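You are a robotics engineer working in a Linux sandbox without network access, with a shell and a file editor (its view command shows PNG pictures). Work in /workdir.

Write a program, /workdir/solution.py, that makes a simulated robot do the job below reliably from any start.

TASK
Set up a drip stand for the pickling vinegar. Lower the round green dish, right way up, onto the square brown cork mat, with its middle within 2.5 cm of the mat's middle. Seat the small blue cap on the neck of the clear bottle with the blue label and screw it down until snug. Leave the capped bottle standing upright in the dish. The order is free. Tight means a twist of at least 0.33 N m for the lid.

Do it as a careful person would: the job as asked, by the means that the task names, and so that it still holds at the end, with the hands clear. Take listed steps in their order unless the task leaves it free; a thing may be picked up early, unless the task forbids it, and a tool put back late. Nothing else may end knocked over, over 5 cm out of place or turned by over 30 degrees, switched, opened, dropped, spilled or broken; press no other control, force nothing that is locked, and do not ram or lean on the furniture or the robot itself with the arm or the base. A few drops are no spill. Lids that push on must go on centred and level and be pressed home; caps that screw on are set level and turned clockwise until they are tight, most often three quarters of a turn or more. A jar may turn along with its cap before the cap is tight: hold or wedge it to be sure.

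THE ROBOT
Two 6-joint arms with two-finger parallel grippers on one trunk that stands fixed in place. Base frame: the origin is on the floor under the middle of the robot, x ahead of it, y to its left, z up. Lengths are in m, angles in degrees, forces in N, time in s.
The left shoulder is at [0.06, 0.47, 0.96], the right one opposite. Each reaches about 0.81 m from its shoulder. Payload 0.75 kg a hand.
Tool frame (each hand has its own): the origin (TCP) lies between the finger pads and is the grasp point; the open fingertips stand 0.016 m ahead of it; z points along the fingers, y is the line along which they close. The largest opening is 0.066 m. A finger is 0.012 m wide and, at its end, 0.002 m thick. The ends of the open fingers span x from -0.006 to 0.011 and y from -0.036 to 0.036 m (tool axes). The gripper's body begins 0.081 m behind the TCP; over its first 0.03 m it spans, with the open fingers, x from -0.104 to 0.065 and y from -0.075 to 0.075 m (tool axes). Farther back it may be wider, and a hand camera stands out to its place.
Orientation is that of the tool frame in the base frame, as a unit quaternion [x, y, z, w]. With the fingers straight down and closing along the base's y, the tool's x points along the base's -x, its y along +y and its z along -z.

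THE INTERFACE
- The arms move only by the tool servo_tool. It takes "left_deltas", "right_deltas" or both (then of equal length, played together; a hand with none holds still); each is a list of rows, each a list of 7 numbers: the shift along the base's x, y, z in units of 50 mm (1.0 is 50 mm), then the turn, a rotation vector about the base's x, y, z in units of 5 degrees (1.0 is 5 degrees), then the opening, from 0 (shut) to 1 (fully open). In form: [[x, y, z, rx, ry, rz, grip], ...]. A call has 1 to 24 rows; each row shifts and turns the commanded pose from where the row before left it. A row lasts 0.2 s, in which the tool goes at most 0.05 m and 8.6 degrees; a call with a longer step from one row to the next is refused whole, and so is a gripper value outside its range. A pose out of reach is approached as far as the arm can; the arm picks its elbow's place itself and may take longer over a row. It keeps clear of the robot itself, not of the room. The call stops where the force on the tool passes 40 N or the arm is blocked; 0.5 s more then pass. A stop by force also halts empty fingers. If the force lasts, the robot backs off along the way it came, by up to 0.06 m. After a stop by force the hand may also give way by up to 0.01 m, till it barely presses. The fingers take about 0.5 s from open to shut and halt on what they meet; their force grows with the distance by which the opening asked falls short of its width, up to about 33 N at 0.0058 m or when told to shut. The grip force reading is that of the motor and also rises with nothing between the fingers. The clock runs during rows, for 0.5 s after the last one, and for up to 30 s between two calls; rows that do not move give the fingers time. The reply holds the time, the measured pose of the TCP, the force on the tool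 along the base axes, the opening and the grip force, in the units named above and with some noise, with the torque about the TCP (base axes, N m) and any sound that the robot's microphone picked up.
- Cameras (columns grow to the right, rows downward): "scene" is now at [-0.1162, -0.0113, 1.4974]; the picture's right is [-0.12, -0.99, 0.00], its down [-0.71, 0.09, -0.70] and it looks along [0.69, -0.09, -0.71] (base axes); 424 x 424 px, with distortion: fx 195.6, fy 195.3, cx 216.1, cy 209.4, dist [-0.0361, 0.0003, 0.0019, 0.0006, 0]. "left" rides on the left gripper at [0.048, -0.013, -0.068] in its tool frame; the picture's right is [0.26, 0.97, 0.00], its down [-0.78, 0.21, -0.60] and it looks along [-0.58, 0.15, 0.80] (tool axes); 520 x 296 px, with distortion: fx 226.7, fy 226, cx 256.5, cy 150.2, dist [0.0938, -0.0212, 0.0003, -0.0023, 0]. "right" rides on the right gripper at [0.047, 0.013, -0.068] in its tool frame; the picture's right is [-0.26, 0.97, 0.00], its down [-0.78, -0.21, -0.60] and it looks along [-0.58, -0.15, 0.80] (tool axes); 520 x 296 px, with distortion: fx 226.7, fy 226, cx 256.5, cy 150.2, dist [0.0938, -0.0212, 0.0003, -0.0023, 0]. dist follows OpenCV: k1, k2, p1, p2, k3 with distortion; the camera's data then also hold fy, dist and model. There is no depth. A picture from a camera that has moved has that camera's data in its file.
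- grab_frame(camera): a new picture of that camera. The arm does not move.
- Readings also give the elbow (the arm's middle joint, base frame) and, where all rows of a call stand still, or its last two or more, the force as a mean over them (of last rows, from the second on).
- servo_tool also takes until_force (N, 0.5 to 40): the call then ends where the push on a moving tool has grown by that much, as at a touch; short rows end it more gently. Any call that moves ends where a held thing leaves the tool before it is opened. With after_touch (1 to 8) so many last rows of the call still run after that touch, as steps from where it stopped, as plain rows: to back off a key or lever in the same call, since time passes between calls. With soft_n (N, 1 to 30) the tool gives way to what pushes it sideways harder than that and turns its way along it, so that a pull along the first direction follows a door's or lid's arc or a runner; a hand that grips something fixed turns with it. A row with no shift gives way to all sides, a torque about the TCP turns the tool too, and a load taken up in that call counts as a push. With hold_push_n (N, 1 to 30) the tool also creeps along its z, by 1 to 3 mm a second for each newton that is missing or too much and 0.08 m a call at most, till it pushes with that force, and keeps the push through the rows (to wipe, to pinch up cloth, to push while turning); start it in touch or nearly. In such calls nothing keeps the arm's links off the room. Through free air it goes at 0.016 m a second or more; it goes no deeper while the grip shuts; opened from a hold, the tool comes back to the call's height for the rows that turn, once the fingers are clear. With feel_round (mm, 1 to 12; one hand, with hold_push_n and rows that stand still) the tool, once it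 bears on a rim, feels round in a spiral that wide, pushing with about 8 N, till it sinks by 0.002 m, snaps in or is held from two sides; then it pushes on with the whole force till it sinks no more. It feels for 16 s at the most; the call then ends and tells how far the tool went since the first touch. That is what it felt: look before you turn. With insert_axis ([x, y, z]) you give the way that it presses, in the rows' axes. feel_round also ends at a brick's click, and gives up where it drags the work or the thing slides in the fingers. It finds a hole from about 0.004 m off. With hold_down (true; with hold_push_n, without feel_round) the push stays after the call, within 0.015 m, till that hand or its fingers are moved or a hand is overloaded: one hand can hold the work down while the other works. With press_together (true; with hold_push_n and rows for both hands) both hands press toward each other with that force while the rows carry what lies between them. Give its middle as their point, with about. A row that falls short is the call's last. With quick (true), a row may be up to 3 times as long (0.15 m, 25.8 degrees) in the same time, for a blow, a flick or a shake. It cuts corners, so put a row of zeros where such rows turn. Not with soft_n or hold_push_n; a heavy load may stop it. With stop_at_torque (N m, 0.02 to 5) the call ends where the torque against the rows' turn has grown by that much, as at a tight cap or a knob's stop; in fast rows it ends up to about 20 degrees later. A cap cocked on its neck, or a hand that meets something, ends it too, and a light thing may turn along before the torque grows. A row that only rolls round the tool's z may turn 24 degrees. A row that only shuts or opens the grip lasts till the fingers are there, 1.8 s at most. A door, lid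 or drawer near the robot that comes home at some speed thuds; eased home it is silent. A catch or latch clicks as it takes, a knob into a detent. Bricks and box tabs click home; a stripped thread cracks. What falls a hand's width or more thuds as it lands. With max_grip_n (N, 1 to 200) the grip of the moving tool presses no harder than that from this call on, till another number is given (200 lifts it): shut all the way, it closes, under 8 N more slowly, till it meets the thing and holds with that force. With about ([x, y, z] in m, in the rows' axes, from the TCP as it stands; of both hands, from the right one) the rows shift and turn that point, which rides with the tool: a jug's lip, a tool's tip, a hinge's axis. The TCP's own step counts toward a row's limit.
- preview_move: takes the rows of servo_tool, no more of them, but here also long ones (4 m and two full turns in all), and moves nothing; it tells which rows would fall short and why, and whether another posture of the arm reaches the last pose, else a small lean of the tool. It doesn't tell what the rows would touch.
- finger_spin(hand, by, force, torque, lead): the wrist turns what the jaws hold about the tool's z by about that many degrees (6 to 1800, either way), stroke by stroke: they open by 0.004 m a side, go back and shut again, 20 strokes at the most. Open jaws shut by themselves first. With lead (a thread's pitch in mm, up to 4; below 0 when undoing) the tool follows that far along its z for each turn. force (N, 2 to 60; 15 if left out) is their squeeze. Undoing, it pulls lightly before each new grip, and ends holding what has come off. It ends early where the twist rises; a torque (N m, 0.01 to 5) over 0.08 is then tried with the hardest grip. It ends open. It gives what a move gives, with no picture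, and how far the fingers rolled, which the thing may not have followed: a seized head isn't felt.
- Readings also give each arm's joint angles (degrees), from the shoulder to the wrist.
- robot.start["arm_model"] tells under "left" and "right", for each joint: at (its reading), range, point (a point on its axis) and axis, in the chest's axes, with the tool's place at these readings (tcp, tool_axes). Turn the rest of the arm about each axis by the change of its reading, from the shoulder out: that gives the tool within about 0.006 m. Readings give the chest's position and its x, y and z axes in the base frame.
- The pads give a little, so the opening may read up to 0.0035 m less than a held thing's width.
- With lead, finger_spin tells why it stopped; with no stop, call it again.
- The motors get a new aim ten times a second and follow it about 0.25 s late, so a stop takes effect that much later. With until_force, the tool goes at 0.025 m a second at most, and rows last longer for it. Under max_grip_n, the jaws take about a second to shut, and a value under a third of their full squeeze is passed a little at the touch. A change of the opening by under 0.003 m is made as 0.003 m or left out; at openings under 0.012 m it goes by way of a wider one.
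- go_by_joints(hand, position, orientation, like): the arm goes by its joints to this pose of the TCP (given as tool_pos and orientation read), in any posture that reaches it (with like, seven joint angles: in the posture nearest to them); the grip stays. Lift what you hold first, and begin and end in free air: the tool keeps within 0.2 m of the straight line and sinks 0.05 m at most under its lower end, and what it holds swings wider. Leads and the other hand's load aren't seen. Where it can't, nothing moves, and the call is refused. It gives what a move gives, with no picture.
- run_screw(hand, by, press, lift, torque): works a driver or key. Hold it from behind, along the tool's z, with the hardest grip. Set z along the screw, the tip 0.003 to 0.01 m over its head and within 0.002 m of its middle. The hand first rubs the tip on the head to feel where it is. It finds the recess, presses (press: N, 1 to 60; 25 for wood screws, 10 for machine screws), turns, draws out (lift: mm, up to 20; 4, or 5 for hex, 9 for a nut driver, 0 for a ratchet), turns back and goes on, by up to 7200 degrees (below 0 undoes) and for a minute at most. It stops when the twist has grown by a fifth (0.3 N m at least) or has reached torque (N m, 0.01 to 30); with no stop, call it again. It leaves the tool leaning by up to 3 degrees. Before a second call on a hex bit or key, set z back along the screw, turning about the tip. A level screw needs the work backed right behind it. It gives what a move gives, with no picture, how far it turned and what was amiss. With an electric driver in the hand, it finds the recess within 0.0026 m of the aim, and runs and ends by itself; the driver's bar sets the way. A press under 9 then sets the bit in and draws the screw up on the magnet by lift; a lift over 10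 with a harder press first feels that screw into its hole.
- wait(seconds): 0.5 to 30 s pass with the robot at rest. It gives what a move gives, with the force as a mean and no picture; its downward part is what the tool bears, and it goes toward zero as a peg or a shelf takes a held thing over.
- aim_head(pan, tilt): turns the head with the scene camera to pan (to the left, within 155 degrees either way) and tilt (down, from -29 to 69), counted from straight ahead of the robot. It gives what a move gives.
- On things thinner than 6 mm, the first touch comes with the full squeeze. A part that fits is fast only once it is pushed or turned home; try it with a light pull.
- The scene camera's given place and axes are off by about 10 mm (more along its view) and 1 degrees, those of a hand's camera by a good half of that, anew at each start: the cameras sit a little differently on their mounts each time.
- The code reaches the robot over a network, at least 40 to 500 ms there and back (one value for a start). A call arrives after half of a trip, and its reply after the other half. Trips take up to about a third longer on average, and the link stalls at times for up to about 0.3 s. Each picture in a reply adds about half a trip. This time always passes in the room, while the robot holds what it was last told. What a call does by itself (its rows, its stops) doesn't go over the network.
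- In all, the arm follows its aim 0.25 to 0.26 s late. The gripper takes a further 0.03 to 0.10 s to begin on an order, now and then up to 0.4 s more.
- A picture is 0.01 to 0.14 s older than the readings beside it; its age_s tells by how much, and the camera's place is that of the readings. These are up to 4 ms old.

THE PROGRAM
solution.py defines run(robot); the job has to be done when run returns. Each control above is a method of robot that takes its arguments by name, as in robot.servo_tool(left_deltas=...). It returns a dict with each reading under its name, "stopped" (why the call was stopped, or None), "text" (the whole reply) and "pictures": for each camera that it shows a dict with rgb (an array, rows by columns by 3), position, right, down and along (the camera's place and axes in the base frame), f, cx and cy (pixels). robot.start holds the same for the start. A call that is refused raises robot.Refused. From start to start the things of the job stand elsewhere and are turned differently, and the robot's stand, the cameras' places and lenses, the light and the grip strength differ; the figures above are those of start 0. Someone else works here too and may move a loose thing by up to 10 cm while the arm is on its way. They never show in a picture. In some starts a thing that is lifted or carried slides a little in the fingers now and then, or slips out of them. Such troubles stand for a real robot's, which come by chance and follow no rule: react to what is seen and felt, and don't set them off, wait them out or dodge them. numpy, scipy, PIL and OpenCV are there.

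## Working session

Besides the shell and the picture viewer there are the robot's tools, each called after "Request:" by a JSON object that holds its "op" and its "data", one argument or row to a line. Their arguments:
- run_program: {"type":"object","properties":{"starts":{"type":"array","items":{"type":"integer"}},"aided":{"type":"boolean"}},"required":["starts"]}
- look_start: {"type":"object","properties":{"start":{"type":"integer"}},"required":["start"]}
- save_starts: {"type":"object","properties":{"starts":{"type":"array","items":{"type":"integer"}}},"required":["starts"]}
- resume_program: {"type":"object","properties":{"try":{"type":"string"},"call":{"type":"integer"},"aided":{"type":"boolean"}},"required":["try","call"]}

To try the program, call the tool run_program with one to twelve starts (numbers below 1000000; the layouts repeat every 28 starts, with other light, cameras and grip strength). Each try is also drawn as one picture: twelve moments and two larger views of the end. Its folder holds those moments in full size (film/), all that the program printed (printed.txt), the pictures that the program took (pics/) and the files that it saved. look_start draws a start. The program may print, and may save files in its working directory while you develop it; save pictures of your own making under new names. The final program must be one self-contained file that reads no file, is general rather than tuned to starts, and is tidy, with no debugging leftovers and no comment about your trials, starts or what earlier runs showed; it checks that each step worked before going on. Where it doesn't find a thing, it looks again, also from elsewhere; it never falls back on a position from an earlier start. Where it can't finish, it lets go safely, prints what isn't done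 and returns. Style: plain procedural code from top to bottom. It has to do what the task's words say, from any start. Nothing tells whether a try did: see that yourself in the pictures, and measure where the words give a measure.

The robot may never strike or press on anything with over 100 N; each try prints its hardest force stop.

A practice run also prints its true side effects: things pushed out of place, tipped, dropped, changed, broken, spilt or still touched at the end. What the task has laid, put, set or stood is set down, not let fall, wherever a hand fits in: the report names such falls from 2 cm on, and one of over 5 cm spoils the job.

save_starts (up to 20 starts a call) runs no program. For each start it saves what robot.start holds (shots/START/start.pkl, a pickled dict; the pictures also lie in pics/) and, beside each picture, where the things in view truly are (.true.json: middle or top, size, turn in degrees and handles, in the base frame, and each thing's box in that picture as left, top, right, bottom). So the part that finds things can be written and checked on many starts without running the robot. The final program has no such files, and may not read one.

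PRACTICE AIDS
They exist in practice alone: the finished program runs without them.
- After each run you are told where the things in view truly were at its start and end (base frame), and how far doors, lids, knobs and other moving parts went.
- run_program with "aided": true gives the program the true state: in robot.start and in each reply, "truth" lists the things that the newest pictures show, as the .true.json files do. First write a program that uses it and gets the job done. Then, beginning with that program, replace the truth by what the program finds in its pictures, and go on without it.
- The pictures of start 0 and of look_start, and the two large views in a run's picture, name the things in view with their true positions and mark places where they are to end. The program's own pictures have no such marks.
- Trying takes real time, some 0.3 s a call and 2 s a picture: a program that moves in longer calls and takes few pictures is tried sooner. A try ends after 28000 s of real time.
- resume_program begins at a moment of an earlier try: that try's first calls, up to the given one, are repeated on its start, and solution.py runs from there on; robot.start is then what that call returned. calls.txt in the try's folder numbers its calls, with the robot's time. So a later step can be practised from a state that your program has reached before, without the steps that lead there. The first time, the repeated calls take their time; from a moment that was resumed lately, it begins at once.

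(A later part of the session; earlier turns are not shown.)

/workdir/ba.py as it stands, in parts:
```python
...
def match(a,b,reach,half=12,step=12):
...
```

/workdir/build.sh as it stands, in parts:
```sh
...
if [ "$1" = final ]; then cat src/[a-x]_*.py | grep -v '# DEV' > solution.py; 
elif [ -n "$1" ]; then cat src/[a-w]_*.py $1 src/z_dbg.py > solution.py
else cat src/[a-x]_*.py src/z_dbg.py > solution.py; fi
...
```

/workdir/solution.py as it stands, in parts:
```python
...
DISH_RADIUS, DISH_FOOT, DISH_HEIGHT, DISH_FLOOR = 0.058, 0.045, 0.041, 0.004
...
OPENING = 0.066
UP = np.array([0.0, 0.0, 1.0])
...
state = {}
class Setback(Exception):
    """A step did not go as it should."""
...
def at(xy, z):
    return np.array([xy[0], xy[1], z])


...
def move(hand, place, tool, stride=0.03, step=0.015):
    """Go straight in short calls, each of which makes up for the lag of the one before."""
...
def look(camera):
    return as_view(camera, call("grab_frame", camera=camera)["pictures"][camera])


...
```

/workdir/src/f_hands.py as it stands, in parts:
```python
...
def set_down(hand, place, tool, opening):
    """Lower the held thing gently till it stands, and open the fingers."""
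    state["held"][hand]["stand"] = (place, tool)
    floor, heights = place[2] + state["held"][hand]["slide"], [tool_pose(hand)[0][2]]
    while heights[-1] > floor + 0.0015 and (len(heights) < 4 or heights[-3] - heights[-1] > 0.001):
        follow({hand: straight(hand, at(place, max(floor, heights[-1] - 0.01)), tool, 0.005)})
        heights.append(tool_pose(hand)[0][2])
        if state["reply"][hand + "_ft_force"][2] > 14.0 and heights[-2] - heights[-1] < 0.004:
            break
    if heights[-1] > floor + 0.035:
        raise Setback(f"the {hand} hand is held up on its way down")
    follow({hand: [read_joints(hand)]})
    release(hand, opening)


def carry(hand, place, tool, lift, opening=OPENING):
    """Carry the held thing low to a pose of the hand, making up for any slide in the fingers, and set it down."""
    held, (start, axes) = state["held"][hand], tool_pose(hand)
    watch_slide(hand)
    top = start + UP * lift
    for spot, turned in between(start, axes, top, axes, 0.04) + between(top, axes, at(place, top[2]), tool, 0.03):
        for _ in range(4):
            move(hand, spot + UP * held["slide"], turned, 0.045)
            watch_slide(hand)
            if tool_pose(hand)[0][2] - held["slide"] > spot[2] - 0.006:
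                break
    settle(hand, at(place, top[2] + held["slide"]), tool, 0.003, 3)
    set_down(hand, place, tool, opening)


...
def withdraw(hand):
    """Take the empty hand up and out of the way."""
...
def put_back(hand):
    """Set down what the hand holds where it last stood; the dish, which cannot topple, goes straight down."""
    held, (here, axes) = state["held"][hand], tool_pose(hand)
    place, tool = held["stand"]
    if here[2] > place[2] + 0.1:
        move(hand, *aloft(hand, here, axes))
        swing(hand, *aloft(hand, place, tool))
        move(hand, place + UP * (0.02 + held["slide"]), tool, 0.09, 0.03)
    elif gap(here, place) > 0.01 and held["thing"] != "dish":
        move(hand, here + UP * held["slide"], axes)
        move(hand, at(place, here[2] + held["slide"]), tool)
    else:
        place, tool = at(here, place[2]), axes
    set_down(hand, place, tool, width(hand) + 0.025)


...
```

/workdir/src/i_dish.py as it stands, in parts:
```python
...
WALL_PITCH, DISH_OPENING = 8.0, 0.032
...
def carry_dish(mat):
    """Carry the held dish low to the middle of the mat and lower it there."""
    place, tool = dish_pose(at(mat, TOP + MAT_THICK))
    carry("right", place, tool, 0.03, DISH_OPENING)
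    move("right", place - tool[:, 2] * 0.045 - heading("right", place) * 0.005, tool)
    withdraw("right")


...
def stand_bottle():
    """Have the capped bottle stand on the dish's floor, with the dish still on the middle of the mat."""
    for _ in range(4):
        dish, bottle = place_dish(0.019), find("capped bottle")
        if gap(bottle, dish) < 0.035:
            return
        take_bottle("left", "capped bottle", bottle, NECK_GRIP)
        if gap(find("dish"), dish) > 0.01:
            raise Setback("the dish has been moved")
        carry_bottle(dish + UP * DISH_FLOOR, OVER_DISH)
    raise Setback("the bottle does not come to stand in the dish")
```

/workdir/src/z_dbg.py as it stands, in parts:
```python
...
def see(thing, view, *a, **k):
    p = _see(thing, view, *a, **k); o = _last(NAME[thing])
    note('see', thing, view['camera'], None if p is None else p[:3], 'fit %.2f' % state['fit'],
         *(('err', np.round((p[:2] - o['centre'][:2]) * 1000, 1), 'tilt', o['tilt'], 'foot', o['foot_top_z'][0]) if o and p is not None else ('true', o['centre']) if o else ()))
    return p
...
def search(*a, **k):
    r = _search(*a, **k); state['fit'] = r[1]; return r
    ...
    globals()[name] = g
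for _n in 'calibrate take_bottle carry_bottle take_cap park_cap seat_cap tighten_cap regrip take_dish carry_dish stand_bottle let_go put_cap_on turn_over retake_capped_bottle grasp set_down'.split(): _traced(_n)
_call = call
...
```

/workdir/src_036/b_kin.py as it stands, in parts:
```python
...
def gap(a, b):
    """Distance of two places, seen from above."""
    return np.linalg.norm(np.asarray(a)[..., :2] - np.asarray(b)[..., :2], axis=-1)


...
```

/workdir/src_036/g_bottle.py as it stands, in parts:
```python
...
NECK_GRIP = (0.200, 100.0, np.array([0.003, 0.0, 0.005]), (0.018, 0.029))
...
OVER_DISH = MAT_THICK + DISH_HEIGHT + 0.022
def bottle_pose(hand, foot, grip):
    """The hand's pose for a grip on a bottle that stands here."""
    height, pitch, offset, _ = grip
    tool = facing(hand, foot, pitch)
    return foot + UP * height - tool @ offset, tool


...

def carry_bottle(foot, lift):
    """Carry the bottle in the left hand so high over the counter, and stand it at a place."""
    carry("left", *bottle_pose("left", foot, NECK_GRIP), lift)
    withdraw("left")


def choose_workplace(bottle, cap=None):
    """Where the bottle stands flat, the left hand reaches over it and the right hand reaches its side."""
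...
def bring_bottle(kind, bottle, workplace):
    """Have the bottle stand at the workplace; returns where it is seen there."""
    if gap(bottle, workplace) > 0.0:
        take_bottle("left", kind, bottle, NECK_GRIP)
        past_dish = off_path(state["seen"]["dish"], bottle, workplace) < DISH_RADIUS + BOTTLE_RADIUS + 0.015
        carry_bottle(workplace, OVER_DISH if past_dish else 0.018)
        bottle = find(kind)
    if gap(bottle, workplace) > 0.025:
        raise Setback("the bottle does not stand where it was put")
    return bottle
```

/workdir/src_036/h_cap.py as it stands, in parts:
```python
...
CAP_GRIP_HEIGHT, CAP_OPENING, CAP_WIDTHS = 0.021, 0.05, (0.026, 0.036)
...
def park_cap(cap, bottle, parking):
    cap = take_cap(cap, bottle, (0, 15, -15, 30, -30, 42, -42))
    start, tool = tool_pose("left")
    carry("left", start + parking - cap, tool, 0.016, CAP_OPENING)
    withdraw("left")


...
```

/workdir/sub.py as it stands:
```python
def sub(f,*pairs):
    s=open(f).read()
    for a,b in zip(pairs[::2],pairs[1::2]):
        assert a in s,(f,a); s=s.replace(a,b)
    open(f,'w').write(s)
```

View /workdir/pics/a.png

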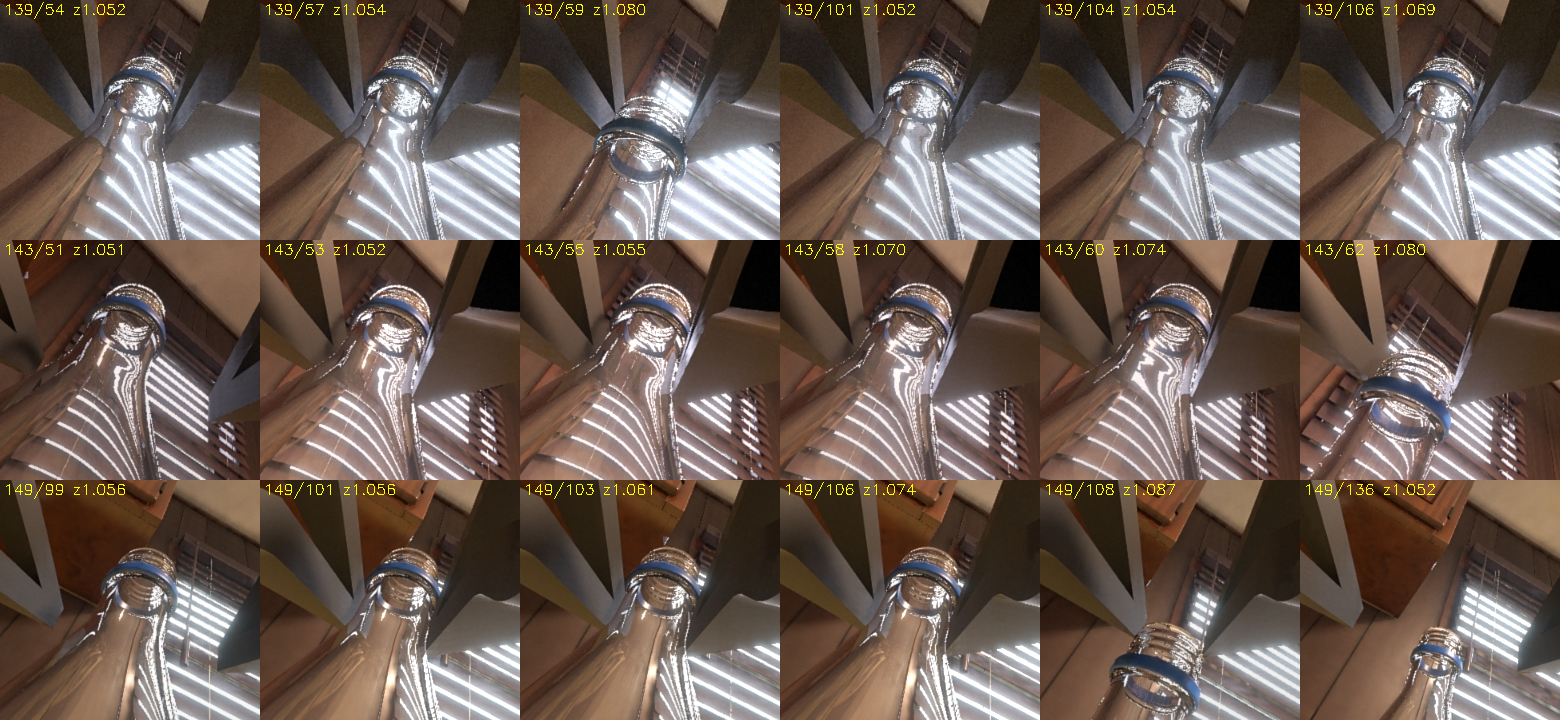

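```bash
cd /workdir && python3 - <<'EOF'
import glob,re,os
n={}
for d in sorted(glob.glob('runs/0[2-4]*')):
    f=d+'/notes.txt'
    if not os.path.exists(f) or d[5:8] in ('034','035','039','040','041'): continue
    N=open(f).read().split('\n'); thing=None; prev=0
    for i,l in enumerate(N):
        m=re.match(r'\[(\d+)\] > grasp left (\w+)',l)
        if m: thing=m.group(2); prev=0
        if '> carry_bottle' in l: n[thing]=n.get(thing,0)+1
        m=re.match(r'\[(\d+)\]\s+slide (ring|head) (\S+) fit (\S+) rise (\S+)(.*)',l)
        if m:
            s=float(m.group(3))
            if s-prev>4: print(d[5:],l[:70],'|',' / '.join(x.split('] ',1)[-1][:60] for x in N[i+1:i+6] if 'SETB' in x or 'STOP' in x)[:150])
            prev=s
        if re.search('SETBACK in carry_bottle.*(slipped|no longer)',l): print(d[5:],thing,l[:90])
print(n)
EOF
```

```text
027_start15 [51]    slide ring 12.2 fit 0.32 rise 1 true 1027 1 | 
027_start15 [59]    slide ring 5.8 fit 0.38 rise 6 true 1031 0 |    STOP stopped in row 2 (left hand): the held thing left th / !! SETBACK in carry_bottle the bottle slipped out of the lef / !! SETBACK in put_cap_on
027_start15 ring [62] !! SETBACK in carry_bottle the bottle slipped out of the left hand
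027_start15 [93]    slide ring 12.9 fit 0.34 rise 1 true 1027 1 | 
027_start15 [99]    slide ring 0.0 fit 0.50 rise 9 true 1035 1 | 
027_start15 [109]    slide ring 0.7 fit 0.55 rise 11 true 1037 2 | 
027_start16 [48]    slide ring 11.8 fit 0.23 rise 1 true 1027 1 | 
027_start16 [56]    slide ring 4.2 fit 0.41 rise 7 true 1034 0 | 
027_start16 [64]    slide ring -0.4 fit 0.56 rise 11 true 1037 1 | 
027_start16 [66]    slide ring 5.3 fit 0.42 rise 14 true 1040 1 | 
027_start18 [51]    slide ring 9.1 fit 0.44 rise 5 true 1031 1 | 
027_start18 [57]    slide ring 0.9 fit 0.56 rise 7 true 1033 0 | 
027_start19 [49]    slide ring 10.2 fit 0.48 rise 5 true 1031 1 | 
027_start19 [55]    slide ring 0.4 fit 0.59 rise 7 true 1033 1 | 
028_start15 [58]    slide ring 34.4 fit 0.37 rise 29 true 1027 0 | !! SETBACK in carry_bottle the bottle has slid in the left h / !! SETBACK in put_cap_on the bottle has slid in the left han
028_start23 ring [51] !! SETBACK in carry_bottle the bottle is no longer to be seen in the left hand
028_start23 [93]    slide ring 36.2 fit 0.25 rise 29 true 1027 1 | !! SETBACK in carry_bottle the bottle has slid in the left h / !! SETBACK in put_cap_on the bottle has slid in the left han
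029_start112 [89]    slide ring 28.7 fit 0.32 rise 31 | !! SETBACK in carry_bottle the bottle has slid in the left h / !! SETBACK in put_cap_on the bottle has slid in the left han
029_start112 [134]    slide ring 31.1 fit 0.35 rise 30 | !! SETBACK in carry_bottle the bottle has slid in the left h / !! SETBACK in put_cap_on the bottle has slid in the left han
031_start128 [54]    slide ring 11.3 fit 0.43 rise 18 | 
031_start128 [253]    slide head 4.2 fit 0.36 rise 21 | 
031_start136 ring [95] !! SETBACK in carry_bottle the bottle is no longer to be seen in the left hand
033_start130 [283]    slide head 7.1 fit 0.41 rise 19 | 
033_start132 [90]    slide ring 28.9 fit 0.42 rise 29 | !! SETBACK in carry_bottle the bottle has slid in the left h / !! SETBACK in put_cap_on the bottle has slid in the left han
033_start132 [135]    slide ring 7.6 fit 0.38 rise 21 | 
036_start20 [89]    slide ring 27.3 fit 0.43 rise 27 true 1027 0 | !! SETBACK in carry_bottle the bottle has slid in the left h / !! SETBACK in put_cap_on the bottle has slid in the left han
038_start140 [370]    slide head 6.9 fit 0.42 rise 22 | 
042_start145 [332]    slide head 4.2 fit 0.45 rise 22 true 1041 2 | 
{'bottle': 14, 'ring': 63, 'head': 46}
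```

```bash
cd /workdir && cat > /tmp/ed.py <<'EOF'
import sys; sys.path.insert(0,'/workdir')
from sub import sub
sub('src/f_hands.py','''    """Set down what the hand holds where it last stood; the dish, which cannot topple, goes straight down."""''',
'''    """Set down what the hand holds: straight down if it is carried low, else where it last stood."""''',
'''    elif gap(here, place) > 0.01 and held["thing"] != "dish":''','''    elif here[2] > place[2] + 0.055 and gap(here, place) > 0.01:''')
EOF
python3 /tmp/ed.py; grep -n -A18 "^def put_back" src/f_hands.py; grep -n '"stand"' src/*.py
```

```text
111:def put_back(hand):
112-    """Set down what the hand holds: straight down if it is carried low, else where it last stood."""
113-    held, (here, axes) = state["held"][hand], tool_pose(hand)
114-    place, tool = held["stand"]
115-    if here[2] > place[2] + 0.1:
116-        move(hand, *aloft(hand, here, axes))
117-        swing(hand, *aloft(hand, place, tool))
118-        move(hand, place + UP * (0.02 + held["slide"]), tool, 0.09, 0.03)
119-    elif here[2] > place[2] + 0.055 and gap(here, place) > 0.01:
120-        move(hand, here + UP * held["slide"], axes)
121-        move(hand, at(place, here[2] + held["slide"]), tool)
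122-    else:
123-        place, tool = at(here, place[2]), axes
124-    set_down(hand, place, tool, width(hand) + 0.025)
125-
126-
127-def let_go():
128-    """Put down what the hands hold and clear them away."""
129-    for hand in HANDS:
src/f_hands.py:21:    state["held"][hand] = {"thing": thing, "least": least, "stand": tool_pose(hand), "foot": foot, "slide": 0.0}
src/f_hands.py:32:    thing, (start, tool) = held["thing"], held["stand"]
src/f_hands.py:48:    state["held"][hand]["stand"] = (place, tool)
src/f_hands.py:114:    place, tool = held["stand"]
src/h_cap.py:214:    state["held"]["left"]["stand"] = tool_pose("left")
```

```bash
cd /workdir && cat > /tmp/ed.py <<'EOF'
import sys; sys.path.insert(0,'/workdir')
from sub import sub
sub('src/f_hands.py',
'''    state["held"][hand]["stand"] = (place, tool)
    floor,''','''    floor,''',
'''    if heights[-1] > floor + 0.035:
''','''    if heights[-1] > floor + 0.035:
        move(hand, at(place, heights[0]), tool)
''',
'''def carry(hand, place, tool, lift, opening=OPENING):
    """Carry the held thing low to a pose of the hand, making up for any slide in the fingers, and set it down."""''',
'''def carry(hand, place, tool, lift):
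    """Lift the held thing a little and carry it till over a pose of the hand, making up for any slide."""''',
'''0.003, 3)
    set_down(hand, place, tool, opening)
''','''0.003, 3)
''')
sub('src/g_bottle.py','''def carry_bottle(foot, lift):
    """Carry the bottle in the left hand so high over the counter, and stand it at a place."""
    carry("left", *bottle_pose("left", foot, NECK_GRIP), lift)
    withdraw("left")


''','',
'''        carry_bottle(workplace, OVER_DISH if past_dish else 0.018)
''','''        place, tool = bottle_pose("left", workplace, NECK_GRIP)
        carry("left", place, tool, OVER_DISH if past_dish else 0.018)
        set_down("left", place, tool, OPENING)
        withdraw("left")
''')
sub('src/h_cap.py','''    carry("left", start + parking - cap, tool, 0.016, CAP_OPENING)
''','''    carry("left", start + parking - cap, tool, 0.016)
    set_down("left", start + parking - cap, tool, CAP_OPENING)
''')
sub('src/i_dish.py','''    carry("right", place, tool, 0.03, DISH_OPENING)
''','''    carry("right", place, tool, 0.03)
    set_down("right", place, tool, DISH_OPENING)
''','''        carry_bottle(dish + UP * DISH_FLOOR, OVER_DISH)
''','''        place, tool = bottle_pose("left", dish + UP * DISH_FLOOR, NECK_GRIP)
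        carry("left", place, tool, OVER_DISH)
        seen = see("dish", look("scene"), dish)
        if seen is not None and gap(seen, dish) > 0.018:
            raise Setback("the dish is not under the bottle")
        set_down("left", place, tool, OPENING)
        withdraw("left")
''')
sub('src/z_dbg.py','take_bottle carry_bottle take_cap','take_bottle carry take_cap')
EOF
python3 /tmp/ed.py; ./build.sh; python3 -m pyflakes solution.py 2>/dev/null | head
```

```text
built
```

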